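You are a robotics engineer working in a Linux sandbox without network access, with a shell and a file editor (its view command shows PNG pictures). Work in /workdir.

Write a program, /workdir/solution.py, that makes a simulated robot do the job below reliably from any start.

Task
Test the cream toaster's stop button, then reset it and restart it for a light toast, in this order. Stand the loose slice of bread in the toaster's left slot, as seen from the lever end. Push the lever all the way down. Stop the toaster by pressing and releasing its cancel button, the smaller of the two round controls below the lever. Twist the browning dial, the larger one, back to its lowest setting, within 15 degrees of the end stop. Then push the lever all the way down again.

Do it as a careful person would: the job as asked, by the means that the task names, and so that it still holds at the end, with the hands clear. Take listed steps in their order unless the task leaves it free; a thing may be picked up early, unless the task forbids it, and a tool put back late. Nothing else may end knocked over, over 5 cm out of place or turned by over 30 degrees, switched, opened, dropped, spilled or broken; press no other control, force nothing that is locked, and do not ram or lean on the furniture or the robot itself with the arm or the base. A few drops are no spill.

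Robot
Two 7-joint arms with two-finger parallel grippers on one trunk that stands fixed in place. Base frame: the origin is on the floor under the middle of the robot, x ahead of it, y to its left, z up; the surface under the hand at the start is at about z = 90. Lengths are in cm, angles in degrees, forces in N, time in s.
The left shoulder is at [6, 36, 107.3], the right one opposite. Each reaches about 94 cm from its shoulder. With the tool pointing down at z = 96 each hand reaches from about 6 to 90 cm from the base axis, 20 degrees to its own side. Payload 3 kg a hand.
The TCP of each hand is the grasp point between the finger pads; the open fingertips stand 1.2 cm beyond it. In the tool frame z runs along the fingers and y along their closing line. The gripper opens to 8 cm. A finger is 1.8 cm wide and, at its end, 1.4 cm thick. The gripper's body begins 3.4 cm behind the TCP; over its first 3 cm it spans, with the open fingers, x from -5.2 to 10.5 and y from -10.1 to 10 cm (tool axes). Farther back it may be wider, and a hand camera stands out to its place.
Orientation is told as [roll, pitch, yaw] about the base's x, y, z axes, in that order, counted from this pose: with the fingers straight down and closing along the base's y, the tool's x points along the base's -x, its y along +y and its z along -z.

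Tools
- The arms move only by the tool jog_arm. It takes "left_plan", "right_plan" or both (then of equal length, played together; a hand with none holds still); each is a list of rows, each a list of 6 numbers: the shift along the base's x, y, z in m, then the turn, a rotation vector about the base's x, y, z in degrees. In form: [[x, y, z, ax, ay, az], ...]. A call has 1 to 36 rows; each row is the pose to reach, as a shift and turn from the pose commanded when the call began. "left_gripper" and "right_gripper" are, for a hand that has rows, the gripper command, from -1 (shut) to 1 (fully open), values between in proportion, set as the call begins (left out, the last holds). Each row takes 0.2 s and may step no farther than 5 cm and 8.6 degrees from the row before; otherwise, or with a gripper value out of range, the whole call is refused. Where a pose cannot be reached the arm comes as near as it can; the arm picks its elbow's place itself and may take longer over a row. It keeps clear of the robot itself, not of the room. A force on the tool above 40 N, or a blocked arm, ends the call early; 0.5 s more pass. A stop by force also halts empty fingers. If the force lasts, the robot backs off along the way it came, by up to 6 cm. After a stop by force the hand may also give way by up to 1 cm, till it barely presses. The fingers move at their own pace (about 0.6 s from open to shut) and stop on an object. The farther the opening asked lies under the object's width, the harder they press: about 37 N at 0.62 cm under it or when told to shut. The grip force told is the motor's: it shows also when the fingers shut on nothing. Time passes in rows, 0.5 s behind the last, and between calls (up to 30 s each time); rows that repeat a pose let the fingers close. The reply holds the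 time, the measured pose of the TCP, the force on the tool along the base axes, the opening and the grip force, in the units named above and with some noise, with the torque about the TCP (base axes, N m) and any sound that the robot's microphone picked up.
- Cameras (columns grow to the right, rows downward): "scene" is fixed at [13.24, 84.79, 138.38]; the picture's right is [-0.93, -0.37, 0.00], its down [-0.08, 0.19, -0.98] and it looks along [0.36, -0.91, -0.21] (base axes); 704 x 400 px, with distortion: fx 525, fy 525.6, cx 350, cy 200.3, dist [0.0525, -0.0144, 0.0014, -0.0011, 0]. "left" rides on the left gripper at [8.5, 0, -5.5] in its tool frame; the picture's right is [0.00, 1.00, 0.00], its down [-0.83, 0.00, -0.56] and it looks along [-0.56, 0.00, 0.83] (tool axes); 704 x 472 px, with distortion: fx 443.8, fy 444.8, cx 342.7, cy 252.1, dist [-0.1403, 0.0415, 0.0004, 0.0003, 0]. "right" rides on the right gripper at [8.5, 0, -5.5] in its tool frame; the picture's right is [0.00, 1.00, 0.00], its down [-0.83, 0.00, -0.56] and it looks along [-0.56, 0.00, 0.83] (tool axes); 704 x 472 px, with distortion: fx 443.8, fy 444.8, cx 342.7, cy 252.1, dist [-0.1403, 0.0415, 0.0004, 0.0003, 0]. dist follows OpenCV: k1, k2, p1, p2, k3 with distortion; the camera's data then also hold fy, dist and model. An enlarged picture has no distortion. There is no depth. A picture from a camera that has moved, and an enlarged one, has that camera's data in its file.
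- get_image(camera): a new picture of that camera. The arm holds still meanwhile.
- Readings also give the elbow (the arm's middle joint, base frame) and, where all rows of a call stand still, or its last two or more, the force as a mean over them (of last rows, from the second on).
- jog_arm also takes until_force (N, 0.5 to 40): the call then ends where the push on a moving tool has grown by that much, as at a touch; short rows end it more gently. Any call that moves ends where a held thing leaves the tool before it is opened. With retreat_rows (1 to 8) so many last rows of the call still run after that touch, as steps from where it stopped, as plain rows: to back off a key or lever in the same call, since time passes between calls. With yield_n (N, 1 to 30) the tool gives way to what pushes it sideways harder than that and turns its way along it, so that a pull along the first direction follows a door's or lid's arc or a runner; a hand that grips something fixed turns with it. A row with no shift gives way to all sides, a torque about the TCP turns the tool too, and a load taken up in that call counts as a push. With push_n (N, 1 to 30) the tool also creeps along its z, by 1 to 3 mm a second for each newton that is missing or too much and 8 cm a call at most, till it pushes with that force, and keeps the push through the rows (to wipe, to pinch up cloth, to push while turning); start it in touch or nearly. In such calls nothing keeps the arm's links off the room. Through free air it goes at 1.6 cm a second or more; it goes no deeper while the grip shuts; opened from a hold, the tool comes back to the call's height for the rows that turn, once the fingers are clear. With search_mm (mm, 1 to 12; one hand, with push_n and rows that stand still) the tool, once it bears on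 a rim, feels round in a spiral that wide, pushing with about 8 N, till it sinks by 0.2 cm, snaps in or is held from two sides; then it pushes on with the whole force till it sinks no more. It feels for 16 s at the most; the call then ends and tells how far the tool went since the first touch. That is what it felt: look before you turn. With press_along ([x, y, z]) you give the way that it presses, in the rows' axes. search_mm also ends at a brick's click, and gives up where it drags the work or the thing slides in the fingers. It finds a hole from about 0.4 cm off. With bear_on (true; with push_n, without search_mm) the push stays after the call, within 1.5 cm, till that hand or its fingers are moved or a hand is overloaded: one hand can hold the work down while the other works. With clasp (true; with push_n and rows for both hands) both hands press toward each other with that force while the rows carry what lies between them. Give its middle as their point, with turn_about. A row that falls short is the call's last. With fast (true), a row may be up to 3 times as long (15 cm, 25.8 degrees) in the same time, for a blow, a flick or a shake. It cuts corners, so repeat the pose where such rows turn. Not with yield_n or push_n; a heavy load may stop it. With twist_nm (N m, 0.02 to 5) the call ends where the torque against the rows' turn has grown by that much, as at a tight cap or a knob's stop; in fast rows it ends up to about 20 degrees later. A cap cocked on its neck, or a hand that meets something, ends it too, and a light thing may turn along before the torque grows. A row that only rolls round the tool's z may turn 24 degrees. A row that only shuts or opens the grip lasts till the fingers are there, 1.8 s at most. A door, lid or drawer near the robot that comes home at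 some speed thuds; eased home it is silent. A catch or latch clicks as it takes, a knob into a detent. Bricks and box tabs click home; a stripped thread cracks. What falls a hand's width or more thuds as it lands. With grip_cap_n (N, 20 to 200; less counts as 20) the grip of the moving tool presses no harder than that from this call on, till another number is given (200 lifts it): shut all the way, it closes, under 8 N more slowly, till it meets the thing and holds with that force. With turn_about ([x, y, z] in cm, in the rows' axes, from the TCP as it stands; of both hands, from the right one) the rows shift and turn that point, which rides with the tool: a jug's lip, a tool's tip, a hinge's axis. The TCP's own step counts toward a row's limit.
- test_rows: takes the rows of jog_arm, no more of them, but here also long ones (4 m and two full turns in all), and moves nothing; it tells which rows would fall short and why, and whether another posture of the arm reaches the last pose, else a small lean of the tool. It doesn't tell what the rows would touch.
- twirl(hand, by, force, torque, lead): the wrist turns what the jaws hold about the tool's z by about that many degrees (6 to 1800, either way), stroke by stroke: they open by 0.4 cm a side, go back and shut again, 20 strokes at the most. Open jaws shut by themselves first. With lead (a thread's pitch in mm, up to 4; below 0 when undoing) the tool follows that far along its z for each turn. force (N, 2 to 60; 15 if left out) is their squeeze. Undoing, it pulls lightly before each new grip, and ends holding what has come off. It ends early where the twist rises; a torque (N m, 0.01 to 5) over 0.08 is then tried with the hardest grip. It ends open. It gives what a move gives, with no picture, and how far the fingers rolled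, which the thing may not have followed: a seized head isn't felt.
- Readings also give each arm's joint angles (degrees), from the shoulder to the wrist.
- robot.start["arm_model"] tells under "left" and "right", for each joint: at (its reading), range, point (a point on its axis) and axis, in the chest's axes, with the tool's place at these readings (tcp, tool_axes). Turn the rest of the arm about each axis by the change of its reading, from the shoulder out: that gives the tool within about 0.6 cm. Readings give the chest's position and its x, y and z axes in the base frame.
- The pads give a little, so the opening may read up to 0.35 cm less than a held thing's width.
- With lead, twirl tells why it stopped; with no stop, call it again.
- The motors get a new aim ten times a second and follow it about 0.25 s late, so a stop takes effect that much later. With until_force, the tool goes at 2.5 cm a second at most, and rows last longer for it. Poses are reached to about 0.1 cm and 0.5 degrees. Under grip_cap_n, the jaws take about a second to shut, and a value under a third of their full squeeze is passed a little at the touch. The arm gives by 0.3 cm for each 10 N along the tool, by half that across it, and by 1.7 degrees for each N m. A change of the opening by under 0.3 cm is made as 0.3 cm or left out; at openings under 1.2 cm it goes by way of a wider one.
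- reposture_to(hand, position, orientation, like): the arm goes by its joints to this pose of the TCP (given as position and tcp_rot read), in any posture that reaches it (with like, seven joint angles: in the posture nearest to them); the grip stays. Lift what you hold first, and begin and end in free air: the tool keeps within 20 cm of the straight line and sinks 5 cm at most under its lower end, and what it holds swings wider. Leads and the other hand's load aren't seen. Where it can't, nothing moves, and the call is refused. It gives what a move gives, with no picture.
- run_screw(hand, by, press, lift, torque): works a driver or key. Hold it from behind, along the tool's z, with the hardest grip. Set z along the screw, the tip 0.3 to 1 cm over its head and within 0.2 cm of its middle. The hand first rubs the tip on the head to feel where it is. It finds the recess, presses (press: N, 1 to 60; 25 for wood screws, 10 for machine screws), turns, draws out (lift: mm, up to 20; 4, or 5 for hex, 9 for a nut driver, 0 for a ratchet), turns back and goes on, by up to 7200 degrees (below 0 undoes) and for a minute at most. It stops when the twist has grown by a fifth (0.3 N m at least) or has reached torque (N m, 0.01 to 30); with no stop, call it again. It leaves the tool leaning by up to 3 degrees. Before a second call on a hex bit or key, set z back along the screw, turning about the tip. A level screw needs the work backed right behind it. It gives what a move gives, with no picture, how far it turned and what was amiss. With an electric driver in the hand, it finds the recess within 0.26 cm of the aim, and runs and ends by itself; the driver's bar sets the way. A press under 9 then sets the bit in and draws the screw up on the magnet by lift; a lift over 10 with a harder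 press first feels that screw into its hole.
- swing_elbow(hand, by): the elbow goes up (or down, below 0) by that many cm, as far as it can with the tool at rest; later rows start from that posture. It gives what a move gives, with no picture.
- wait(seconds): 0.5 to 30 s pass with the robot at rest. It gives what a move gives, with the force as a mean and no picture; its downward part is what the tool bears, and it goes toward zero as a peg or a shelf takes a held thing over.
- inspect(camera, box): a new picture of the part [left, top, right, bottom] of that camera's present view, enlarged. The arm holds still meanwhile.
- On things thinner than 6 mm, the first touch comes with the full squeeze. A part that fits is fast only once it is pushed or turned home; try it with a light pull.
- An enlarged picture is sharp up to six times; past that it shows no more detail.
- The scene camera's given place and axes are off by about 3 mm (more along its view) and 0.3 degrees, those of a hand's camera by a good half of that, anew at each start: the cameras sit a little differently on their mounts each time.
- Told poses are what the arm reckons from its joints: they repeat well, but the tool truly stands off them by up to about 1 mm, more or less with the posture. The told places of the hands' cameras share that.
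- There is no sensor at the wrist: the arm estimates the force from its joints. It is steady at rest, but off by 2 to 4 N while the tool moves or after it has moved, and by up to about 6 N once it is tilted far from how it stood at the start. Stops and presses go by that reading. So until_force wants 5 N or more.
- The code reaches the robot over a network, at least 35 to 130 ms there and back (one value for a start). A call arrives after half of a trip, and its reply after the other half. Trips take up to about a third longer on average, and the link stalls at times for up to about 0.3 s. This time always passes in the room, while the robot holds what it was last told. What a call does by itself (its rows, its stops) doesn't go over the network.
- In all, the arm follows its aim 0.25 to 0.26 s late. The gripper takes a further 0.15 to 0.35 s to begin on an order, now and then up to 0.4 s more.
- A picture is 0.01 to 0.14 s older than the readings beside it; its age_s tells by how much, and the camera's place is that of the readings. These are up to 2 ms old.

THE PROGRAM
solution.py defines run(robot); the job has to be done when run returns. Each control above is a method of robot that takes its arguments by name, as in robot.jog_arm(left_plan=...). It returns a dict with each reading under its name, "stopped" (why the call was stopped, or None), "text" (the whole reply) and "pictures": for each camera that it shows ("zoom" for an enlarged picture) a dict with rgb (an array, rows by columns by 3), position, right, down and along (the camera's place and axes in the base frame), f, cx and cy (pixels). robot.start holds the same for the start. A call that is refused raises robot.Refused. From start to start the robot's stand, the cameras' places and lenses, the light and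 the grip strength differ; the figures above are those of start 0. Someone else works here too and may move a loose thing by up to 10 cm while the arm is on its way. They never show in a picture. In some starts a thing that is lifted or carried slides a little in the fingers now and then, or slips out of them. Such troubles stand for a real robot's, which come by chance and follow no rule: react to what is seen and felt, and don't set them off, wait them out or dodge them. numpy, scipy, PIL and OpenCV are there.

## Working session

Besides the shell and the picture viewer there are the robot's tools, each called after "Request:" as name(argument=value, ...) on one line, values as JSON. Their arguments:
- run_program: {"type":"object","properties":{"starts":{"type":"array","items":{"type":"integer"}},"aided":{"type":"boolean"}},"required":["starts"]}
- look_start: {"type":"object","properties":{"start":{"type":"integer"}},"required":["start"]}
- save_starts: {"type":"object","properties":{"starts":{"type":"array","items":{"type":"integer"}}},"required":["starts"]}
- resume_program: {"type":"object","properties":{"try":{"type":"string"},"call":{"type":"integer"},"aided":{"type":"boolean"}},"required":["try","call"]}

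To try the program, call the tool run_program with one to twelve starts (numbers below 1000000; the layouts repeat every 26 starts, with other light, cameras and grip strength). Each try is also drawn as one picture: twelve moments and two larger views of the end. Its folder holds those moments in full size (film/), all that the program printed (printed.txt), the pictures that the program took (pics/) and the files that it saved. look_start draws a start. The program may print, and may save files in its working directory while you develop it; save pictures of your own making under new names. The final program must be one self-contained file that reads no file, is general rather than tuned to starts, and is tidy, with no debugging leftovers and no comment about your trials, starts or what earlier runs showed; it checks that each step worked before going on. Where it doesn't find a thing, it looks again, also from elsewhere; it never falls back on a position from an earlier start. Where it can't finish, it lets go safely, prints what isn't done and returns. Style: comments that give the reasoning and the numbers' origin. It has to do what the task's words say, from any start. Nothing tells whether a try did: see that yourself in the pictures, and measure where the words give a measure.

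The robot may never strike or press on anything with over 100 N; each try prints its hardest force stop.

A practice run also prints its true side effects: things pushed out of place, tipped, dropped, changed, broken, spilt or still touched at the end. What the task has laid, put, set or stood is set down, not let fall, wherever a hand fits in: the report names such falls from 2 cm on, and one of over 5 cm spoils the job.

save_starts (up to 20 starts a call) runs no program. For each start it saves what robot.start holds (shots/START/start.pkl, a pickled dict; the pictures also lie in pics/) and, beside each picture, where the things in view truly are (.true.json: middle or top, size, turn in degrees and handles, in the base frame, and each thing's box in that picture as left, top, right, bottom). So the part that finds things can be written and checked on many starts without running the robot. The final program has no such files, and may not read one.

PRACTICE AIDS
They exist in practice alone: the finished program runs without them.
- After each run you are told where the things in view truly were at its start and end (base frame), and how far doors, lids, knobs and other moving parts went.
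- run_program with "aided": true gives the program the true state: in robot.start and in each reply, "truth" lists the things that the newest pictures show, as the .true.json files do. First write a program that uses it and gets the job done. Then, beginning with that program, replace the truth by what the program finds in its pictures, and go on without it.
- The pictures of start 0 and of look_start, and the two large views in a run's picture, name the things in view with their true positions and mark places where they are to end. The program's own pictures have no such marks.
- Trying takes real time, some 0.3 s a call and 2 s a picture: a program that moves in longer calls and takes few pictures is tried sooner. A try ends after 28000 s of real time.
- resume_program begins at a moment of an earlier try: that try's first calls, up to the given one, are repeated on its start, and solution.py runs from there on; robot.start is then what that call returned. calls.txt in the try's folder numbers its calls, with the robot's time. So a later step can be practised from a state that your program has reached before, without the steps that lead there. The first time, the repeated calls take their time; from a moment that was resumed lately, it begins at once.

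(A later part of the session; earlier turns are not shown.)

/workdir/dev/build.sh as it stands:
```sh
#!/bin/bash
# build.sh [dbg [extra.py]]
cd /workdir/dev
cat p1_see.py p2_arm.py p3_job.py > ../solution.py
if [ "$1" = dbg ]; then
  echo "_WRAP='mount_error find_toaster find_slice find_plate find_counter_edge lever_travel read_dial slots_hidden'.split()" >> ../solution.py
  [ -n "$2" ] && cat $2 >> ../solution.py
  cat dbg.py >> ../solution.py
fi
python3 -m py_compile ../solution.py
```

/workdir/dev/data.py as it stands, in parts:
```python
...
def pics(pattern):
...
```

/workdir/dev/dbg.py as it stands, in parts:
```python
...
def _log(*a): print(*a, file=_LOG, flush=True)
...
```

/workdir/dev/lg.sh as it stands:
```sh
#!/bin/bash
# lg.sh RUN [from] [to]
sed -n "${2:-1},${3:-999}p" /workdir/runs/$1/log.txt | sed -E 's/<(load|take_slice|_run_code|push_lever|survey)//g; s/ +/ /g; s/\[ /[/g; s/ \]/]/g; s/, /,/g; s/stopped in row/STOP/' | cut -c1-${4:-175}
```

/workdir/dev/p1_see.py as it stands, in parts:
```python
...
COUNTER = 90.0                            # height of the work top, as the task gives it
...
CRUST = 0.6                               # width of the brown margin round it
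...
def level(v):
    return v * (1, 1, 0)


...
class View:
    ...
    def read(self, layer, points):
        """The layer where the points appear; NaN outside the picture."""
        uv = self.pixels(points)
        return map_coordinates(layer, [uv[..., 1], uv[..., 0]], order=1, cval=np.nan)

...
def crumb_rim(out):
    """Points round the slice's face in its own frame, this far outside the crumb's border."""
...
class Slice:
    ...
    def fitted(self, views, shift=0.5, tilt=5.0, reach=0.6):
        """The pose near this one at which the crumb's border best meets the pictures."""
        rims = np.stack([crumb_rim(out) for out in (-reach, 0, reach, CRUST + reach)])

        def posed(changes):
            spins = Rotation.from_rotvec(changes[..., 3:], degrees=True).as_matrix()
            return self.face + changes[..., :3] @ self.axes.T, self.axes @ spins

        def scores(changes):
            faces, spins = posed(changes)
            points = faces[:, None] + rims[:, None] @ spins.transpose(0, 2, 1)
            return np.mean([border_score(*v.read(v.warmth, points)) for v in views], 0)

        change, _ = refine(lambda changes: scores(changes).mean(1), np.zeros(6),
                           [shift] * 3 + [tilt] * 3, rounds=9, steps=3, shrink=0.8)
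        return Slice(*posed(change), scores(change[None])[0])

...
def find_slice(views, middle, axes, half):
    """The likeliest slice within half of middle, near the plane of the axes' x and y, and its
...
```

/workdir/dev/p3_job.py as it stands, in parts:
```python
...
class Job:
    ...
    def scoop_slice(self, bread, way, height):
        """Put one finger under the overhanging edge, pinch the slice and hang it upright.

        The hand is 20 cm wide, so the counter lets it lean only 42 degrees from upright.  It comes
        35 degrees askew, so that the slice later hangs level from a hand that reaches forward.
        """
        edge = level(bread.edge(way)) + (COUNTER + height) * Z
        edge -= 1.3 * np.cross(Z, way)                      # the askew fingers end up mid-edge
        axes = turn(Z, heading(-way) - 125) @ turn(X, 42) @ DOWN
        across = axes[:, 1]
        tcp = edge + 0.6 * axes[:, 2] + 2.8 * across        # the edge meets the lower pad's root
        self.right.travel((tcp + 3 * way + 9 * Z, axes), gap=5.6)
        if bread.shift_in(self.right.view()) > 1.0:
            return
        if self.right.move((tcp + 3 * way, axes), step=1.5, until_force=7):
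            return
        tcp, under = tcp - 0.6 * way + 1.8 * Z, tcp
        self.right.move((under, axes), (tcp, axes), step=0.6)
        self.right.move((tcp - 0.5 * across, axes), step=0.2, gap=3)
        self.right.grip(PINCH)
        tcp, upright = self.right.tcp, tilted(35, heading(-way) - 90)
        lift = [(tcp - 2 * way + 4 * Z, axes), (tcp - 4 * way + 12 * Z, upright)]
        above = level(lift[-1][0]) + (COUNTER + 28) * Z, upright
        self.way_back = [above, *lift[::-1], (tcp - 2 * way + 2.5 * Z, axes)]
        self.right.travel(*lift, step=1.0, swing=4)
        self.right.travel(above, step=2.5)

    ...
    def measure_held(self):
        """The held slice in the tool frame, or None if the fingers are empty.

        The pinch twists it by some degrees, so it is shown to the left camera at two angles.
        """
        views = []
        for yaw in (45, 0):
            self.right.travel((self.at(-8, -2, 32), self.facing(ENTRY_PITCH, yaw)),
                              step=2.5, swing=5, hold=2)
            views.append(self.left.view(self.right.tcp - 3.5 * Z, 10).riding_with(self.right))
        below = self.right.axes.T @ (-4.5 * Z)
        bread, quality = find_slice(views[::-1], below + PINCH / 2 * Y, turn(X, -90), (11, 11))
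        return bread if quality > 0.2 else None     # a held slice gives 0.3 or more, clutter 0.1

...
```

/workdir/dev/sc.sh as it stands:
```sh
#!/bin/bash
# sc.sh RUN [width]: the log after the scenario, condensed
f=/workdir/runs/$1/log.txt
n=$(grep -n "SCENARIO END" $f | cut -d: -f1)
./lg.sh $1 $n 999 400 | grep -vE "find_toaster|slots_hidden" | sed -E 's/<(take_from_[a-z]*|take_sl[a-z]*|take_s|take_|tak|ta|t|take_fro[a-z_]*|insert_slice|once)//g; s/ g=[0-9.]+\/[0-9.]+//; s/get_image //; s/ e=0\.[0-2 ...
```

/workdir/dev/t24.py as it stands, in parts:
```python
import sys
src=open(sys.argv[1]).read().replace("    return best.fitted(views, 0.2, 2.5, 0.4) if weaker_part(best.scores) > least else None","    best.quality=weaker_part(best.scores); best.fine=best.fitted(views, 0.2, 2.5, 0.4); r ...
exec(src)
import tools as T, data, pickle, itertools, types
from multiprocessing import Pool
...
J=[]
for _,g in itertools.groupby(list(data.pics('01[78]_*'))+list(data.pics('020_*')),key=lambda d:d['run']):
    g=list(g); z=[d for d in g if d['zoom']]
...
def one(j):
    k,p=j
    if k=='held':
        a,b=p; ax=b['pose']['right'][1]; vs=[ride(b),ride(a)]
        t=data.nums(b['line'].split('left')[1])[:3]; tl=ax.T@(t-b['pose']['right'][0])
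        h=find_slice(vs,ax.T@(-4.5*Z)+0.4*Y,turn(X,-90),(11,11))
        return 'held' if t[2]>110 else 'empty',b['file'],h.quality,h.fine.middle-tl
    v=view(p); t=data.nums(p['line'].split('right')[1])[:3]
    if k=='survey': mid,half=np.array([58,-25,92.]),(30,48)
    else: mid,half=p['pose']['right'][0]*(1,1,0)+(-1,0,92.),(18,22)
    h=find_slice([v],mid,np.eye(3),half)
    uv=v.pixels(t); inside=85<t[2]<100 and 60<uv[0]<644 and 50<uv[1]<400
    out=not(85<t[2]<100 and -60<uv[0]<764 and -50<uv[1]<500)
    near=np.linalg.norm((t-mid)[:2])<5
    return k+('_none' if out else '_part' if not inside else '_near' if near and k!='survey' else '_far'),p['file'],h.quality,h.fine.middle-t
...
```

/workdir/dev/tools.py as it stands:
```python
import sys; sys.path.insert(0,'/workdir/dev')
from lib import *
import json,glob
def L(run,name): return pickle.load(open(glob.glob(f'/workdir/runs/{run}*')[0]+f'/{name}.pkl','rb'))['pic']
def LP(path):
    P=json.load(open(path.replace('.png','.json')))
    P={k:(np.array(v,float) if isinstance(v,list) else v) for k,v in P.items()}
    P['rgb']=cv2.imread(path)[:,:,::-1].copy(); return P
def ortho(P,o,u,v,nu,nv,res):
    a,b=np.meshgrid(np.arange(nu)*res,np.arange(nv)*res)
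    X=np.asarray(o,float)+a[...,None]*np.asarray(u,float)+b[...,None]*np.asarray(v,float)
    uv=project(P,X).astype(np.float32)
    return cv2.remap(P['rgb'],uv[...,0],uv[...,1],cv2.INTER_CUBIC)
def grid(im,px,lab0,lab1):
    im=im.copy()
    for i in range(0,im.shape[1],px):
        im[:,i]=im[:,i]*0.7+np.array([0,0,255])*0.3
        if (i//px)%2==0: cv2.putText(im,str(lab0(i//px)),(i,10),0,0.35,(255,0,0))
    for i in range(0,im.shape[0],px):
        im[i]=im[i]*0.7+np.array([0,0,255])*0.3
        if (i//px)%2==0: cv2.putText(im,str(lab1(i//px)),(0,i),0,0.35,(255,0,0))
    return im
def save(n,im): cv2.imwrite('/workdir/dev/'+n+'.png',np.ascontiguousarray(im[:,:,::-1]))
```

Request:
run_program(starts=[19,22,26,27,32,25,18,24], aided=true)

```text
start 19: the program ran to its end; ended at 192 s after 73 calls; force stops 0; side effects: toaster lever was not taken as far as it goes; picture: runs/021_start19/film.png
truly, at the start (base frame, cm): slice of bread middle [57.9, -35.0, 91.7]; toaster lever middle [83.1, -10.0, 102.6], slid to -0.0 (shut 0.0, open 7.6); toaster cancel button middle [72.5, -7.0, 93.8], slid to -0.0 (shut 0.0, open 0.2); toaster browning dial middle [72.2, -13.0, 93.8], turned to 100.0 degrees (shut 0.0, open 250.0); kernel cup middle [56.4, 15.2, 93.0], turned -120.0 degrees; popper hood middle [89.6, 40.0, 117.5], turned to -0.0 degrees (shut 0.0, open 105.0); pie plate middle [58.0, -35.0, 91.2], turned -90.0 degrees; popcorn bowl middle [68.0, 40.0, 95.0], turned -90.0 degrees; popper switch middle [84.8, 34.3, 95.0], slid to -0.0 (shut 0.0, open 0.2)
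truly, at the end (base frame, cm): slice of bread middle [84.1, -7.6, 107.0]; toaster lever middle [83.1, -10.0, 102.6], slid to -0.0 (shut 0.0, open 7.6); toaster cancel button middle [72.5, -7.0, 93.8], slid to -0.0 (shut 0.0, open 0.2); toaster browning dial middle [72.2, -13.0, 93.8], turned to 100.0 degrees (shut 0.0, open 250.0); toaster middle [86.2, -10.0, 99.5], turned -90.0 degrees; pie plate middle [58.0, -35.0, 91.2], turned -90.0 degrees; kernel cup middle [56.4, 15.2, 93.0], turned -120.0 degrees; popper hood middle [89.6, 40.0, 117.5], turned to -0.0 degrees (shut 0.0, open 105.0)
truly, parts that move: toaster lever slides from 0 (shut) to 76 (open) mm: -0 at the start, -0 to -0 on the way, -0 at the end; toaster cancel button slides from 0 (shut) to 2 (open) mm: -0 at the start, -0 to -0 on the way, -0 at the end; toaster browning dial turns from 0 (shut) to 250 (open) degrees: 100 at the start, 100 to 100 on the way, 100 at the end; popper hood turns from 0 (shut) to 105 (open) degrees: -0 at the start, -0 to -0 on the way, -0 at the end; popper switch slides from 0 (shut) to 2 (open) mm: -0 at the start, -0 to -0 on the way, -0 at the end; pan cupboard drawer slides from 0 (shut) to 374 (open) mm: 0 at the start, 0 to 0 on the way, 0 at the end
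loaded

start 22: the program ran to its end; ended at 189 s after 73 calls; force stops 0; side effects: toaster lever was not taken as far as it goes; picture: runs/021_start22/film.png
truly, at the start (base frame, cm): slice of bread middle [57.9, -35.0, 91.7]; toaster lever middle [83.1, -10.0, 102.6], slid to -0.0 (shut 0.0, open 7.6); toaster cancel button middle [72.5, -7.0, 93.8], slid to -0.0 (shut 0.0, open 0.2); toaster browning dial middle [72.2, -13.0, 93.8], turned to 100.0 degrees (shut 0.0, open 250.0); pie plate middle [58.0, -35.0, 91.2], turned -90.0 degrees; kernel cup middle [56.4, 15.2, 93.0], turned -120.0 degrees
truly, at the end (base frame, cm): slice of bread middle [83.9, -7.9, 107.4]; toaster lever middle [83.1, -10.0, 102.6], slid to -0.0 (shut 0.0, open 7.6); toaster cancel button middle [72.5, -7.0, 93.8], slid to -0.0 (shut 0.0, open 0.2); toaster browning dial middle [72.2, -13.0, 93.8], turned to 100.0 degrees (shut 0.0, open 250.0); toaster middle [86.2, -10.0, 99.5], turned -90.0 degrees; pie plate middle [58.0, -35.0, 91.2], turned -90.0 degrees
truly, parts that move: toaster lever slides from 0 (shut) to 76 (open) mm: -0 at the start, -0 to -0 on the way, -0 at the end; toaster cancel button slides from 0 (shut) to 2 (open) mm: -0 at the start, -0 to -0 on the way, -0 at the end; toaster browning dial turns from 0 (shut) to 250 (open) degrees: 100 at the start, 100 to 100 on the way, 100 at the end; popper hood turns from 0 (shut) to 105 (open) degrees: -0 at the start, -0 to -0 on the way, -0 at the end; pan cupboard drawer slides from 0 (shut) to 374 (open) mm: 0 at the start, 0 to 0 on the way, 0 at the end
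loaded

start 26: the program ran to its end; ended at 185 s after 73 calls; force stops 0; side effects: toaster lever was not taken as far as it goes; picture: runs/021_start26/film.png
truly, at the start (base frame, cm): slice of bread middle [52.9, -40.1, 91.7]; toaster lever middle [78.1, -15.0, 102.6], slid to -0.0 (shut 0.0, open 7.6); toaster cancel button middle [67.5, -12.0, 93.8], slid to -0.0 (shut 0.0, open 0.2); toaster browning dial middle [67.1, -18.0, 93.8], turned to 100.0 degrees (shut 0.0, open 250.0); kernel cup middle [51.4, 10.2, 93.0], turned -120.0 degrees; pie plate middle [53.0, -40.0, 91.2], turned -90.0 degrees; popper hood middle [84.6, 35.0, 117.5], turned to -0.0 degrees (shut 0.0, open 105.0); popcorn bowl middle [63.0, 35.0, 95.0], turned -90.0 degrees
truly, at the end (base frame, cm): slice of bread middle [79.0, -11.6, 107.4]; toaster lever middle [78.1, -15.0, 102.6], slid to -0.0 (shut 0.0, open 7.6); toaster cancel button middle [67.5, -12.0, 93.8], slid to -0.0 (shut 0.0, open 0.2); toaster browning dial middle [67.1, -18.0, 93.8], turned to 100.0 degrees (shut 0.0, open 250.0); toaster middle [81.2, -15.0, 99.5], turned -90.0 degrees; pie plate middle [53.0, -40.0, 91.2], turned -90.0 degrees; pan cupboard drawer middle [59.4, -20.2, 74.7], slid to 0.0 (shut 0.0, open 37.4)
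truly, parts that move: toaster lever slides from 0 (shut) to 76 (open) mm: -0 at the start, -0 to -0 on the way, -0 at the end; toaster cancel button slides from 0 (shut) to 2 (open) mm: -0 at the start, -0 to -0 on the way, -0 at the end; toaster browning dial turns from 0 (shut) to 250 (open) degrees: 100 at the start, 100 to 100 on the way, 100 at the end; popper hood turns from 0 (shut) to 105 (open) degrees: -0 at the start, -0 to -0 on the way, -0 at the end; pan cupboard drawer slides from 0 (shut) to 374 (open) mm: 0 at the start, 0 to 0 on the way, 0 at the end
loaded

start 27: the program ran to its end; ended at 189 s after 73 calls; force stops 0; side effects: toaster lever was not taken as far as it goes; picture: runs/021_start27/film.png
truly, at the start (base frame, cm): slice of bread middle [57.9, -30.0, 91.7]; toaster lever middle [83.1, -5.0, 102.6], slid to -0.0 (shut 0.0, open 7.6); toaster cancel button middle [72.5, -2.0, 93.8], slid to -0.0 (shut 0.0, open 0.2); toaster browning dial middle [72.2, -8.0, 93.8], turned to 100.0 degrees (shut 0.0, open 250.0); kernel cup middle [56.4, 20.2, 93.0], turned -120.0 degrees; popper hood middle [89.6, 45.0, 117.5], turned to -0.0 degrees (shut 0.0, open 105.0); popcorn bowl middle [68.0, 45.0, 95.0], turned -90.0 degrees; toaster middle [86.2, -5.0, 99.5], turned -90.0 degrees; pie plate middle [58.0, -30.0, 91.2], turned -90.0 degrees
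truly, at the end (base frame, cm): slice of bread middle [84.0, -2.8, 107.5]; toaster lever middle [83.1, -5.0, 102.6], slid to -0.0 (shut 0.0, open 7.6); toaster cancel button middle [72.5, -2.0, 93.8], slid to -0.0 (shut 0.0, open 0.2); toaster browning dial middle [72.2, -8.0, 93.8], turned to 100.0 degrees (shut 0.0, open 250.0); toaster middle [86.2, -5.0, 99.5], turned -90.0 degrees; pie plate middle [58.0, -30.0, 91.2], turned -90.0 degrees; kernel cup middle [56.4, 20.2, 93.0], turned -120.0 degrees; popper hood middle [89.6, 45.0, 117.5], turned to -0.0 degrees (shut 0.0, open 105.0); pan cupboard drawer middle [64.4, -10.2, 74.7], slid to 0.0 (shut 0.0, open 37.4)
truly, parts that move: toaster lever slides from 0 (shut) to 76 (open) mm: -0 at the start, -0 to -0 on the way, -0 at the end; toaster cancel button slides from 0 (shut) to 2 (open) mm: -0 at the start, -0 to -0 on the way, -0 at the end; toaster browning dial turns from 0 (shut) to 250 (open) degrees: 100 at the start, 100 to 100 on the way, 100 at the end; popper hood turns from 0 (shut) to 105 (open) degrees: -0 at the start, -0 to -0 on the way, -0 at the end; pan cupboard drawer slides from 0 (shut) to 374 (open) mm: 0 at the start, 0 to 0 on the way, 0 at the end
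loaded

start 32: the program ran to its end; ended at 269 s after 105 calls; force stops 0; side effects: toaster lever was not taken as far as it goes; picture: runs/021_start32/film.png
truly, at the start (base frame, cm): slice of bread middle [52.9, -40.1, 91.7]; toaster lever middle [78.1, -15.0, 102.6], slid to -0.0 (shut 0.0, open 7.6); toaster cancel button middle [67.5, -12.0, 93.8], slid to -0.0 (shut 0.0, open 0.2); toaster browning dial middle [67.1, -18.0, 93.8], turned to 100.0 degrees (shut 0.0, open 250.0); kernel cup middle [51.4, 10.2, 93.0], turned -120.0 degrees; pie plate middle [53.0, -40.0, 91.2], turned -90.0 degrees; toaster middle [81.2, -15.0, 99.5], turned -90.0 degrees
truly, at the end (base frame, cm): slice of bread middle [79.8, -13.0, 107.4]; toaster lever middle [78.1, -15.0, 102.6], slid to -0.0 (shut 0.0, open 7.6); toaster cancel button middle [67.5, -12.0, 93.8], slid to -0.0 (shut 0.0, open 0.2); toaster browning dial middle [67.1, -18.0, 93.8], turned to 100.0 degrees (shut 0.0, open 250.0); toaster middle [81.2, -15.0, 99.5], turned -90.0 degrees; pie plate middle [53.0, -40.0, 91.2], turned -90.0 degrees
truly, parts that move: toaster lever slides from 0 (shut) to 76 (open) mm: -0 at the start, -0 to -0 on the way, -0 at the end; toaster cancel button slides from 0 (shut) to 2 (open) mm: -0 at the start, -0 to -0 on the way, -0 at the end; toaster browning dial turns from 0 (shut) to 250 (open) degrees: 100 at the start, 100 to 100 on the way, 100 at the end; popper hood turns from 0 (shut) to 105 (open) degrees: -0 at the start, -0 to -0 on the way, -0 at the end; pan cupboard drawer slides from 0 (shut) to 374 (open) mm: 0 at the start, 0 to 0 on the way, 0 at the end
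loaded

start 25: the program ran to its end; ended at 181 s after 73 calls; force stops 0; side effects: toaster lever was not taken as far as it goes; picture: runs/021_start25/film.png
truly, at the start (base frame, cm): slice of bread middle [57.9, -35.1, 91.7]; toaster lever middle [83.1, -10.0, 102.6], slid to -0.0 (shut 0.0, open 7.6); toaster cancel button middle [72.5, -7.0, 93.8], slid to -0.0 (shut 0.0, open 0.2); toaster browning dial middle [72.2, -13.0, 93.8], turned to 100.0 degrees (shut 0.0, open 250.0); kernel cup middle [56.4, 15.2, 93.0], turned -120.0 degrees; pie plate middle [58.0, -35.0, 91.2], turned -90.0 degrees
truly, at the end (base frame, cm): slice of bread middle [84.2, -8.0, 107.5]; toaster lever middle [83.1, -10.0, 102.6], slid to -0.0 (shut 0.0, open 7.6); toaster cancel button middle [72.5, -7.0, 93.8], slid to -0.0 (shut 0.0, open 0.2); toaster browning dial middle [72.2, -13.0, 93.8], turned to 100.0 degrees (shut 0.0, open 250.0); toaster middle [86.2, -10.0, 99.5], turned -90.0 degrees; pie plate middle [58.0, -35.0, 91.2], turned -90.0 degrees; kernel cup middle [56.4, 15.2, 93.0], turned -120.0 degrees; pan cupboard drawer middle [64.4, -15.2, 74.7], slid to 0.0 (shut 0.0, open 37.4)
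truly, parts that move: toaster lever slides from 0 (shut) to 76 (open) mm: -0 at the start, -0 to -0 on the way, -0 at the end; toaster cancel button slides from 0 (shut) to 2 (open) mm: -0 at the start, -0 to -0 on the way, -0 at the end; toaster browning dial turns from 0 (shut) to 250 (open) degrees: 100 at the start, 100 to 100 on the way, 100 at the end; popper hood turns from 0 (shut) to 105 (open) degrees: -0 at the start, -0 to -0 on the way, -0 at the end; pan cupboard drawer slides from 0 (shut) to 374 (open) mm: 0 at the start, 0 to 0 on the way, 0 at the end
loaded

start 18: the program ran to its end; ended at 191 s after 83 calls; force stops 0; side effects: toaster lever was not taken as far as it goes; picture: runs/021_start18/film.png
truly, at the start (base frame, cm): slice of bread middle [57.9, -30.1, 91.7]; toaster lever middle [83.1, -5.0, 102.6], slid to -0.0 (shut 0.0, open 7.6); toaster cancel button middle [72.5, -2.0, 93.8], slid to -0.0 (shut 0.0, open 0.2); toaster browning dial middle [72.2, -8.0, 93.8], turned to 100.0 degrees (shut 0.0, open 250.0); pie plate middle [58.0, -30.0, 91.2], turned -90.0 degrees; kernel cup middle [56.4, 20.2, 93.0], turned -120.0 degrees
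truly, at the end (base frame, cm): slice of bread middle [83.8, -1.8, 106.9]; toaster lever middle [83.1, -5.0, 102.6], slid to -0.0 (shut 0.0, open 7.6); toaster cancel button middle [72.5, -2.0, 93.8], slid to -0.0 (shut 0.0, open 0.2); toaster browning dial middle [72.2, -8.0, 93.8], turned to 100.0 degrees (shut 0.0, open 250.0); toaster middle [86.2, -5.0, 99.5], turned -90.0 degrees; pie plate middle [57.5, -30.1, 91.2], turned -90.0 degrees
truly, parts that move: toaster lever slides from 0 (shut) to 76 (open) mm: -0 at the start, -0 to -0 on the way, -0 at the end; toaster cancel button slides from 0 (shut) to 2 (open) mm: -0 at the start, -0 to -0 on the way, -0 at the end; toaster browning dial turns from 0 (shut) to 250 (open) degrees: 100 at the start, 100 to 100 on the way, 100 at the end; popper hood turns from 0 (shut) to 105 (open) degrees: -0 at the start, -0 to -0 on the way, -0 at the end; pan cupboard drawer slides from 0 (shut) to 374 (open) mm: 0 at the start, 0 to 0 on the way, 0 at the end
loaded

start 24: the program ran to its end; ended at 175 s after 76 calls; force stops 0; side effects: toaster lever was not taken as far as it goes; picture: runs/021_start24/film.png
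truly, at the start (base frame, cm): slice of bread middle [57.9, -35.1, 91.7]; toaster lever middle [83.1, -10.0, 102.6], slid to -0.0 (shut 0.0, open 7.6); toaster cancel button middle [72.5, -7.0, 93.8], slid to -0.0 (shut 0.0, open 0.2); toaster browning dial middle [72.2, -13.0, 93.8], turned to 100.0 degrees (shut 0.0, open 250.0); kernel cup middle [56.4, 15.2, 93.0], turned -120.0 degrees; pie plate middle [58.0, -35.0, 91.2], turned -90.0 degrees; popcorn bowl middle [68.0, 40.0, 95.0], turned -90.0 degrees; popper hood middle [89.6, 40.0, 117.5], turned to -0.0 degrees (shut 0.0, open 105.0)
truly, at the end (base frame, cm): slice of bread middle [84.4, -7.7, 107.5]; toaster lever middle [83.1, -10.0, 102.6], slid to -0.0 (shut 0.0, open 7.6); toaster cancel button middle [72.5, -7.0, 93.8], slid to -0.0 (shut 0.0, open 0.2); toaster browning dial middle [72.2, -13.0, 93.8], turned to 100.0 degrees (shut 0.0, open 250.0); toaster middle [86.2, -10.0, 99.5], turned -90.0 degrees; pie plate middle [58.1, -35.1, 91.2], turned -89.0 degrees; kernel cup middle [56.4, 15.2, 93.0], turned -120.0 degrees; popper hood middle [89.6, 40.0, 117.5], turned to -0.0 degrees (shut 0.0, open 105.0)
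truly, parts that move: toaster lever slides from 0 (shut) to 76 (open) mm: -0 at the start, -0 to -0 on the way, -0 at the end; toaster cancel button slides from 0 (shut) to 2 (open) mm: -0 at the start, -0 to -0 on the way, -0 at the end; toaster browning dial turns from 0 (shut) to 250 (open) degrees: 100 at the start, 100 to 100 on the way, 100 at the end; popper hood turns from 0 (shut) to 105 (open) degrees: -0 at the start, -0 to -0 on the way, -0 at the end; pan cupboard drawer slides from 0 (shut) to 374 (open) mm: 0 at the start, 0 to 0 on the way, 0 at the end
loaded
```

```bash
cd /workdir/dev; grep -h "shift_in" ../runs/021_*/log.txt | awk '{print $2,$3,$4}' | sort -t= -k3 -n | head -12; echo; ./sc.sh 021_start32 140 | head -90
```

```text
0.58 seen=46 score=0.44
0.67 seen=46 score=0.47
0.57 seen=46 score=0.48
0.19 seen=46 score=0.51
0.35 seen=46 score=0.52
0.44 seen=46 score=0.52
0.29 seen=46 score=0.53
0.63 seen=45 score=0.53
0.26 seen=46 score=0.54
0.46 seen=46 score=0.54
0.81 seen=46 score=0.56
0.44 seen=46 score=0.67

SCENARIO END
 PIC 6 left ([50.7,-59.6,90.7],91.3)
t=61.4 measure_held<loa r p=[59.71 -16.96 121.9] r=[-0.1,-44.0,44.7] F=[0.1,0.2,-2.0] 
 PIC 7 inspect left ([50.7,-59.6,90.7],91.3)
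t=64.5 measure_held<loa r p=[59.71 -16.95 122.03] r=[-0.2,-43.7,-0.3] F=[2.7,-1.1,-1.5] 
 PIC 8 inspect left ([50.7,-59.6,90.7],91.3)
 FS (mid=[5.91 -0.75 0.53] n=[0.15 0.99 -0.05] x=[0.74 -0.14 -0.66],0.08)
t=69.8 put_back r p=[52.77 -44.74 117.97] r=[0.4,-35.2,-1.0] F=[-0.7,-0.5,-1.2] 
t=74.7 put_back r p=[52.83 -46.74 97.9] r=[41.8,-0.1,-35.6] F=[1.4,0.2,0.6] 
t=76.5 grip<put_back r p=[52.83 -46.74 97.91] r=[41.7,-0.1,-35.6] F=[1.4,0.2,0.5] 
t=80.2 put_back r p=[50.89 -49.39 116.63] r=[41.6,-0.1,-35.6] F=[1.3,1.1,-1.8] 
t=82.5 read_toaster r p=[56.75 -14.97 115.06] r=[0.0,-22.1,-0.5] F=[-1.2,-1.4,-2.9] 
 PIC 9 left ([50.7,-59.6,90.7],91.3)
 PIC 10 right ([50.7,-59.6,90.7],91.3)
 lever_travel 0.20
t=86.6 look_down r p=[54.04 -46.19 112.86] r=[0.2,11.7,-0.2] F=[0.2,-1.7,-0.1] 
 PIC 11 right ([50.7,-59.6,90.7],91.3)
 FS (mid=[50.71 -59.75 90.49] n=[-0.08 0.03 1.] x=[0.94 -0.34 0.09],0.72)
t=89.4 look_down r p=[51.97 -59.74 112.81] r=[0.0,12.2,0.5] F=[-0.6,1.0,0.3] 
 PIC 12 right ([50.7,-59.6,90.7],91.3)
 FS (mid=[50.7 -59.79 90.58] n=[-0.02 0.08 1.] x=[0.92 -0.38 0.05],0.71)
 find_plate None
t=95.0 look_down r p=[41.12 -25.18 112.81] r=[0.2,12.2,-0.3] F=[-1.1,1.0,-1.1] 
 PIC 13 right ([50.7,-59.6,90.7],91.3)
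 find_counter_edge 39.70
t=98.2 draw_slice r p=[45.17 -59.7 112.8] r=[-0.2,-10.0,0.1] F=[-0.2,-1.3,-0.3] 
t=104.8 draw_slice r p=[48.15 -59.7 98.37] r=[-0.2,-10.0,0.1] F=[-0.9,-0.9,-0.6] 
 PIC 14 right ([50.7,-59.6,90.7],91.3)
 shift_in 0.30 seen=46 score=0.80
t=108.9 draw_slice r p=[48.26 -59.9 92.32] r=[0.3,-9.9,0.0] F=[0.9,0.4,1.8] 
t=138.7 draw_slice r p=[40.46 -19.71 92.32] r=[-0.2,-10.1,41.8] F=[0.0,-2.8,1.4] 
t=140.1 draw_slice r p=[40.39 -19.72 95.3] r=[-0.2,-10.1,41.8] F=[-2.0,-1.0,-2.2] 
t=142.7 look_down r p=[41.61 -19.66 112.85] r=[0.3,11.9,0.1] F=[-0.7,0.2,-0.9] 
 PIC 15 right ([42.5,-18.4,90.6],91.3)
 FS (mid=[42.4 -18.49 90.35] n=[-0.11 -0.02 0.99] x=[0.96 0.27 0.11],0.74)
 find_plate None
t=148.5 scoop_slicee r p=[36.28 -20.47 100.05] r=[41.9,0.2,-109.4] F=[1.3,-2.7,-1.8] 
 PIC 16 right ([42.5,-18.4,90.6],91.3)
 shift_in 0.16 seen=34 score=0.81
t=152.9 scoop_slicee r p=[36.12 -20.26 91.16] r=[41.9,0.2,-109.3] F=[0.6,-3.3,-0.4] 
t=155.5 scoop_slicee r p=[39.7 -19.44 92.88] r=[42.0,-0.3,-109.2] F=[0.5,-2.0,-1.5] 
t=156.6 scoop_slicee r p=[39.31 -19.16 92.65] r=[42.1,-0.3,-109.7] F=[0.7,-2.8,0.4] 
t=158.6 grip<scoop_slice r p=[39.3 -19.17 92.65] r=[42.1,-0.3,-109.7] F=[0.5,-2.8,0.5] 
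t=163.2 scoop_slicee r p=[43.18 -18.14 104.66] r=[0.3,-34.9,-74.9] F=[0.0,-1.6,-0.8] 
t=165.6 scoop_slicee r p=[43.08 -18.09 117.99] r=[-0.1,-34.9,-74.4] F=[-1.5,-3.0,-2.7] 
 PIC 17 left ([43.2,-18.5,99.6],105.7)
t=172.1 measure_held<loa r p=[59.73 -16.99 121.96] r=[0.2,-44.0,44.6] F=[-0.4,0.5,-1.3] 
 PIC 18 inspect left ([48.5,-16.9,90.7],91.3)
t=175.2 measure_held<loa r p=[59.69 -17.01 121.99] r=[-0.1,-44.0,-0.3] F=[-0.1,-2.3,-0.2] 
 PIC 19 inspect left ([48.5,-16.9,90.7],91.3)
 FS (mid=[7.03 -0.75 -0.18] n=[-0.17 0.98 -0.1] x=[-0.92 -0.19 -0.34],-0.02)
t=181.2 put_back r p=[43.12 -18.02 118.03] r=[0.0,-35.1,-74.8] F=[0.4,-1.4,-1.5] 
t=186.3 put_back r p=[41.27 -18.71 95.16] r=[42.1,-0.3,-109.5] F=[1.0,-2.0,-1.3] 
t=188.7 grip<put_back r p=[41.28 -18.7 95.17] r=[42.1,-0.4,-109.4] F=[1.0,-2.0,-1.2] 
t=192.3 put_back r p=[38.12 -17.54 113.89] r=[42.0,-0.3,-109.5] F=[0.2,-2.3,-1.1] 
t=195.6 read_toaster r p=[56.63 -14.98 115.09] r=[-0.3,-21.6,-0.1] F=[-0.6,-0.3,0.4] 
 PIC 20 left ([48.5,-16.9,90.7],91.3)
 PIC 21 right ([48.5,-16.9,90.7],91.3)
 lever_travel 0.20
t=198.4 look_down r p=[43.61 -18.47 112.76] r=[0.3,11.7,-0.4] F=[-0.8,0.4,-0.7] 
 PIC 22 right ([48.5,-16.9,90.7],91.3)
 FS (mid=[48.06 -17.16 90.49] n=[-0.03 -0.06 1.] x=[-0.96 -0.26 -0.04],0.56)
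t=200.8 look_down r p=[49.19 -17.16 112.87] r=[0.0,12.0,0.1] F=[-3.1,-0.6,-1.6] 
 PIC 23 right ([48.5,-16.9,90.7],91.3)
 FS (mid=[48.26 -17.16 90.12] n=[-0.15 0.13 0.98] x=[-0.97 -0.2 -0.13],0.59)
 find_plate None
t=204.6 draw_slice r p=[45.28 -17.14 112.81] r=[-0.1,-10.1,0.0] F=[0.1,-1.1,-1.6] 
t=211.1 draw_slice r p=[48.24 -17.16 98.34] r=[0.0,-10.1,0.1] F=[-0.8,-0.7,1.5] 
 PIC 24 right ([48.5,-16.9,90.7],91.3)
 shift_in 0.44 seen=46 score=0.67
t=214.4 draw_slice r p=[48.26 -17.18 92.39] r=[-0.1,-9.6,0.1] F=[0.0,-1.7,1.2] 
t=217.9 draw_slice r p=[42.31 -18.01 92.35] r=[0.2,-10.1,8.5] F=[0.7,-0.5,-1.0] 
t=219.3 draw_slice r p=[42.32 -18.03 95.36] r=[0.2,-10.1,8.4] F=[-1.3,-1.2,-0.8] 
t=221.3 look_down r p=[43.45 -17.99 112.83] r=[0.0,11.7,0.1] F=[-2.2,0.3,-0.5] 
 PIC 25 right ([42.7,-17.6,90.6],91.3)
 FS (mid=[42.57 -17.71 89.75] n=[-0.14 -0.01 0.99] x=[-0.92 -0.37 -0.14],0.56)
 find_plate None
t=226.7 scoop_slicee r p=[36.61 -20.26 100.1] r=[42.0,0.3,-103.2] F=[-0.8,-3.7,-0.1] 
 PIC 26 right ([42.7,-17.6,90.6],91.3)
 shift_in 0.33 seen=35 score=0.70
t=231.2 scoop_slicee r p=[36.51 -20.28 91.13] r=[41.9,0.2,-103.0] F=[0.3,-1.4,0.8] 
t=233.8 scoop_slicee r p=[39.96 -18.92 92.94] r=[41.9,-0.2,-103.3] F=[-0.6,-3.9,-3.2] 
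t=234.9 scoop_slicee r p=[39.57 -18.76 92.59] r=[41.9,-0.2,-103.3] F=[0.5,-1.9,-2.3] 
t=237.1 grip<scoop_slice r p=[39.58 -18.75 92.59] r=[41.9,-0.2,-103.3] F=[0.4,-1.9,-2.1] 
t=241.7 scoop_slicee r p=[43.26 -17.29 104.61] r=[0.4,-35.0,-68.6] F=[-1.4,-2.4,-1.7] 
t=243.4 scoop_slicee r p=[43.27 -17.27 118.01] r=[-0.1,-34.7,-68.3] F=[-0.9,-2.5,-3.3] 
 PIC 27 left ([43.6,-18.0,112.8],118.9)
t=249.7 measure_held<loa r p=[59.68 -17.16 121.95] r=[0.0,-44.2,45.2] F=[1.2,-1.0,-0.9] 
 PIC 28 inspect left ([60.5,-16.1,116.9],123.2)
t=252.8 measure_held<loa r p=[59.76 -17.02 121.97] r=[-0.2,-43.9,0.4] F=[0.1,-2.8,-1.1] 
```

View /workdir/runs/021_start32/film.png

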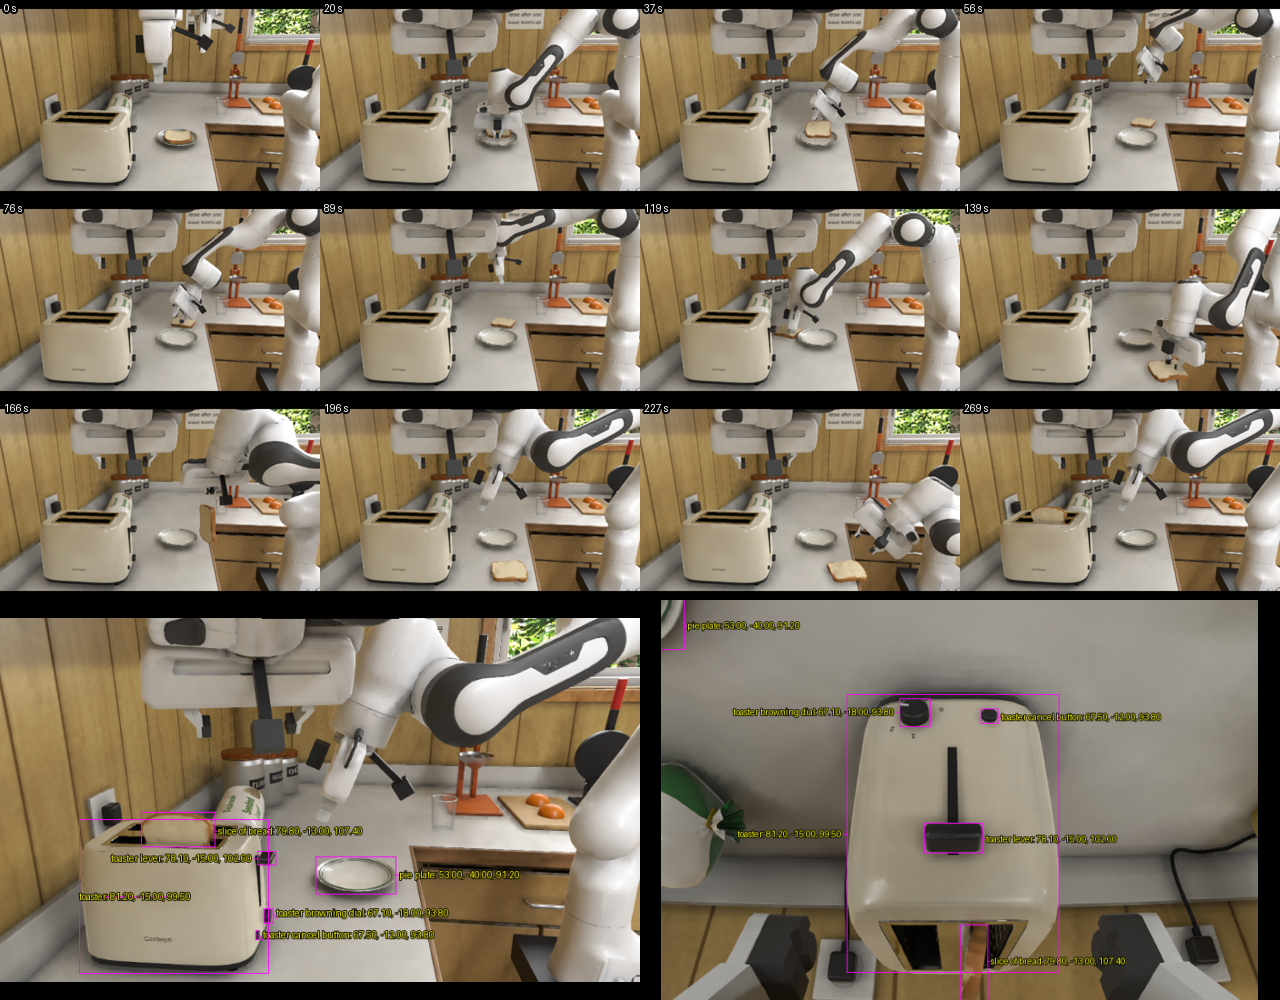

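```bash
cd /workdir/dev; cat > t26.py <<'EOF'
import sys,glob,re,collections
R=collections.defaultdict(list)
for pat in sys.argv[1:]:
  for f in sorted(glob.glob(f'/workdir/runs/{pat}*/log.txt')):
    last=''
    for l in open(f):
        if l.startswith('t='): last=l.split()[1].split('<')[0]
        m=re.match(r'    shift_in (\S+) seen=(\d+) score=(\S+)',l)
        if m: R[last+' shift'].append(float(m[1])); R[last+' score'].append(float(m[3]))
        m=re.match(r'    find_slice .*, (-?[\d.]+)\)$',l.rstrip())
        if m: R[last+' q'].append(float(m[1]))
for k,v in sorted(R.items()): print(k,sorted(v))
EOF
python3 t26.py 021
```

```text
draw_slice score [0.53, 0.56, 0.67, 0.71, 0.73, 0.79, 0.8, 0.8, 0.8, 0.81]
draw_slice shift [0.13, 0.16, 0.27, 0.3, 0.42, 0.44, 0.48, 0.49, 0.63, 0.81]
insert_slice score [0.44, 0.47, 0.48, 0.51, 0.52, 0.52, 0.53, 0.54, 0.54]
insert_slice shift [0.19, 0.26, 0.29, 0.35, 0.44, 0.46, 0.57, 0.58, 0.67]
look_down q [0.12, 0.19, 0.39, 0.45, 0.49, 0.55, 0.56, 0.56, 0.59, 0.61, 0.67, 0.69, 0.7, 0.7, 0.71, 0.72, 0.72, 0.72, 0.72, 0.72, 0.72, 0.72, 0.72, 0.73, 0.73, 0.73, 0.73, 0.73, 0.73, 0.74, 0.74, 0.74, 0.74, 0.75, 0.75, 0.75, 0.75, 0.75, 0.75, 0.75, 0.75, 0.76, 0.76, 0.76, 0.77]
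measure_held q [-0.05, -0.02, 0.03, 0.03, 0.04, 0.08, 0.08, 0.1, 0.13, 0.3, 0.36, 0.43, 0.56, 0.56, 0.57, 0.58, 0.58, 0.59]
push_slice score [0.7, 0.71, 0.71, 0.71, 0.71, 0.71, 0.72, 0.73, 0.75]
push_slice shift [0.34, 0.5, 0.54, 0.63, 0.64, 0.64, 0.64, 0.64, 0.78]
scoop_slice score [0.69, 0.7, 0.73, 0.75, 0.75, 0.76, 0.76, 0.77, 0.77, 0.78, 0.79, 0.8, 0.81, 0.81, 0.82, 0.83, 0.83]
scoop_slice shift [0.15, 0.16, 0.17, 0.19, 0.19, 0.21, 0.22, 0.25, 0.25, 0.26, 0.28, 0.3, 0.31, 0.31, 0.33, 0.33, 0.6]
watch_toaster q [0.63, 0.64, 0.65, 0.67, 0.69, 0.7, 0.71, 0.74]
```

```bash
cd /workdir/dev; python3 - <<'EOF'
s=open('t24.py').read()
a=s.index('src=open'); b=s.index('exec(src)')
s=s[:a]+'''src=open(sys.argv[1]).read()
if len(sys.argv)>2: src=src.replace("crumb_rim(out) for out in","crumb_rim(out-%s) for out in"%sys.argv[2])
'''+s[b:]
s=s.replace("h=find_slice(","h,q=find_slice(").replace("h.quality,h.fine.middle","q,h.middle")
s=s.replace("list(data.pics('01[78]_*'))+list(data.pics('020_*'))","list(data.pics('017_*'))+list(data.pics('02[01]_*'))")
open('t24.py','w').write(s)
EOF
(time python3 t24.py p1_see.py) 2>&1 | grep -vE "^     " ; python3 t24.py p1_see.py 0.1 | grep -vE "^     "
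```

```text
empty 25 max [0.08 0.1  0.1  0.1  0.11 0.12]
held 28 min [0.3  0.3  0.36 0.36 0.38 0.38] med 0.56 err [-0.05 -0.15  0.  ] [0.13 0.15 0.1 ] [0.38 0.42 0.23]
look_down_far 21 min [0.01 0.15 0.38 0.43 0.44 0.45] med 0.6 err [ 0.1   0.09 -0.54] [0.46 0.52 0.57] [1.08 1.94 2.15]
look_down_near 105 min [0.5  0.5  0.51 0.52 0.55 0.56] med 0.73 err [ 0.12 -0.05 -0.42] [0.16 0.09 0.36] [0.75 0.27 1.28]
look_down_none 12 max [0.11 0.11 0.12 0.2  0.2  0.2 ]
look_down_part 3 min [0.05 0.07 0.42] med 0.07 err [-13.32 -10.32   0.65] [13.43  9.28  0.28] [31.7  22.67  0.95]
survey_far 2 min [0.49 0.59] med 0.54 err [-0.27  0.09 -0.18] [0.47 0.16 0.59] [0.73 0.25 0.76]
survey_none 17 max [0.07 0.08 0.08 0.1  0.1  0.1 ]

real	2m44.182s
user	5m13.024s
sys	0m10.390s
empty 25 max [0.09 0.09 0.1  0.1  0.11 0.14]
held 28 min [0.37 0.39 0.41 0.42 0.43 0.44] med 0.58 err [-0.08 -0.1   0.01] [0.13 0.11 0.12] [0.36 0.28 0.27]
look_down_far 21 min [0.05 0.13 0.4  0.42 0.44 0.45] med 0.6 err [-0.08  0.2   0.11] [0.37 0.53 0.63] [1.04 1.81 1.5 ]
look_down_near 105 min [0.44 0.45 0.49 0.51 0.53 0.53] med 0.74 err [-0.01 -0.06  0.14] [0.17 0.09 0.44] [0.65 0.26 1.75]
look_down_none 12 max [0.12 0.13 0.14 0.16 0.19 0.21]
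look_down_part 3 min [0.06 0.07 0.42] med 0.07 err [-13.31 -10.24   0.41] [13.26  9.29  0.59] [31.43 22.72  1.14]
survey_far 2 min [0.49 0.6 ] med 0.54 err [-0.67 -0.07  0.38] [0.69 0.1  0.79] [1.36 0.17 1.17]
survey_none 17 max [0.07 0.07 0.08 0.1  0.11 0.12]
```

```bash
cd /workdir/dev; python3 - <<'EOF'
def sub(f, a, b):
    s=open(f).read(); assert s.count(a)==1,(f,a,s.count(a)); open(f,'w').write(s.replace(a,b))
sub('p1_see.py','''        rims = np.stack([crumb_rim(out) for out in (-reach, 0, reach, CRUST + reach)])''',
'''        # The border is read 0.1 inside the crumb, clear of the blur of the crust.
        rims = np.stack([crumb_rim(out - 0.1) for out in (-reach, 0, reach, CRUST + reach)])''')
sub('p3_job.py','''        return bread if quality > 0.2 else None     # a held slice gives 0.3 or more, clutter 0.1''',
'''        return bread if quality > 0.23 else None    # a held slice gives over 0.35, clutter 0.1''')
sub('p3_job.py','''        above = level(lift[-1][0]) + (COUNTER + 28) * Z, upright''',
'''        above = level(tcp - 9 * way) + (COUNTER + 28) * Z, upright      # well inside the rim''')
EOF
cat > x3.py <<'EOF'

# ---- practice: how long does the lever stay down (dev only)
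_whole = run
def run(robot):
    _whole(robot)
    if abs(robot.start['left_position'][0] - 47.79) < 0.01:
        for k in range(12):
            r = robot.wait(seconds=10)
            _log('WAIT', r['clock'], [l for l in r['text'].split('\n') if l.startswith('heard')])
EOF
./build.sh dbg x3.py
```

```text
(no output)
```

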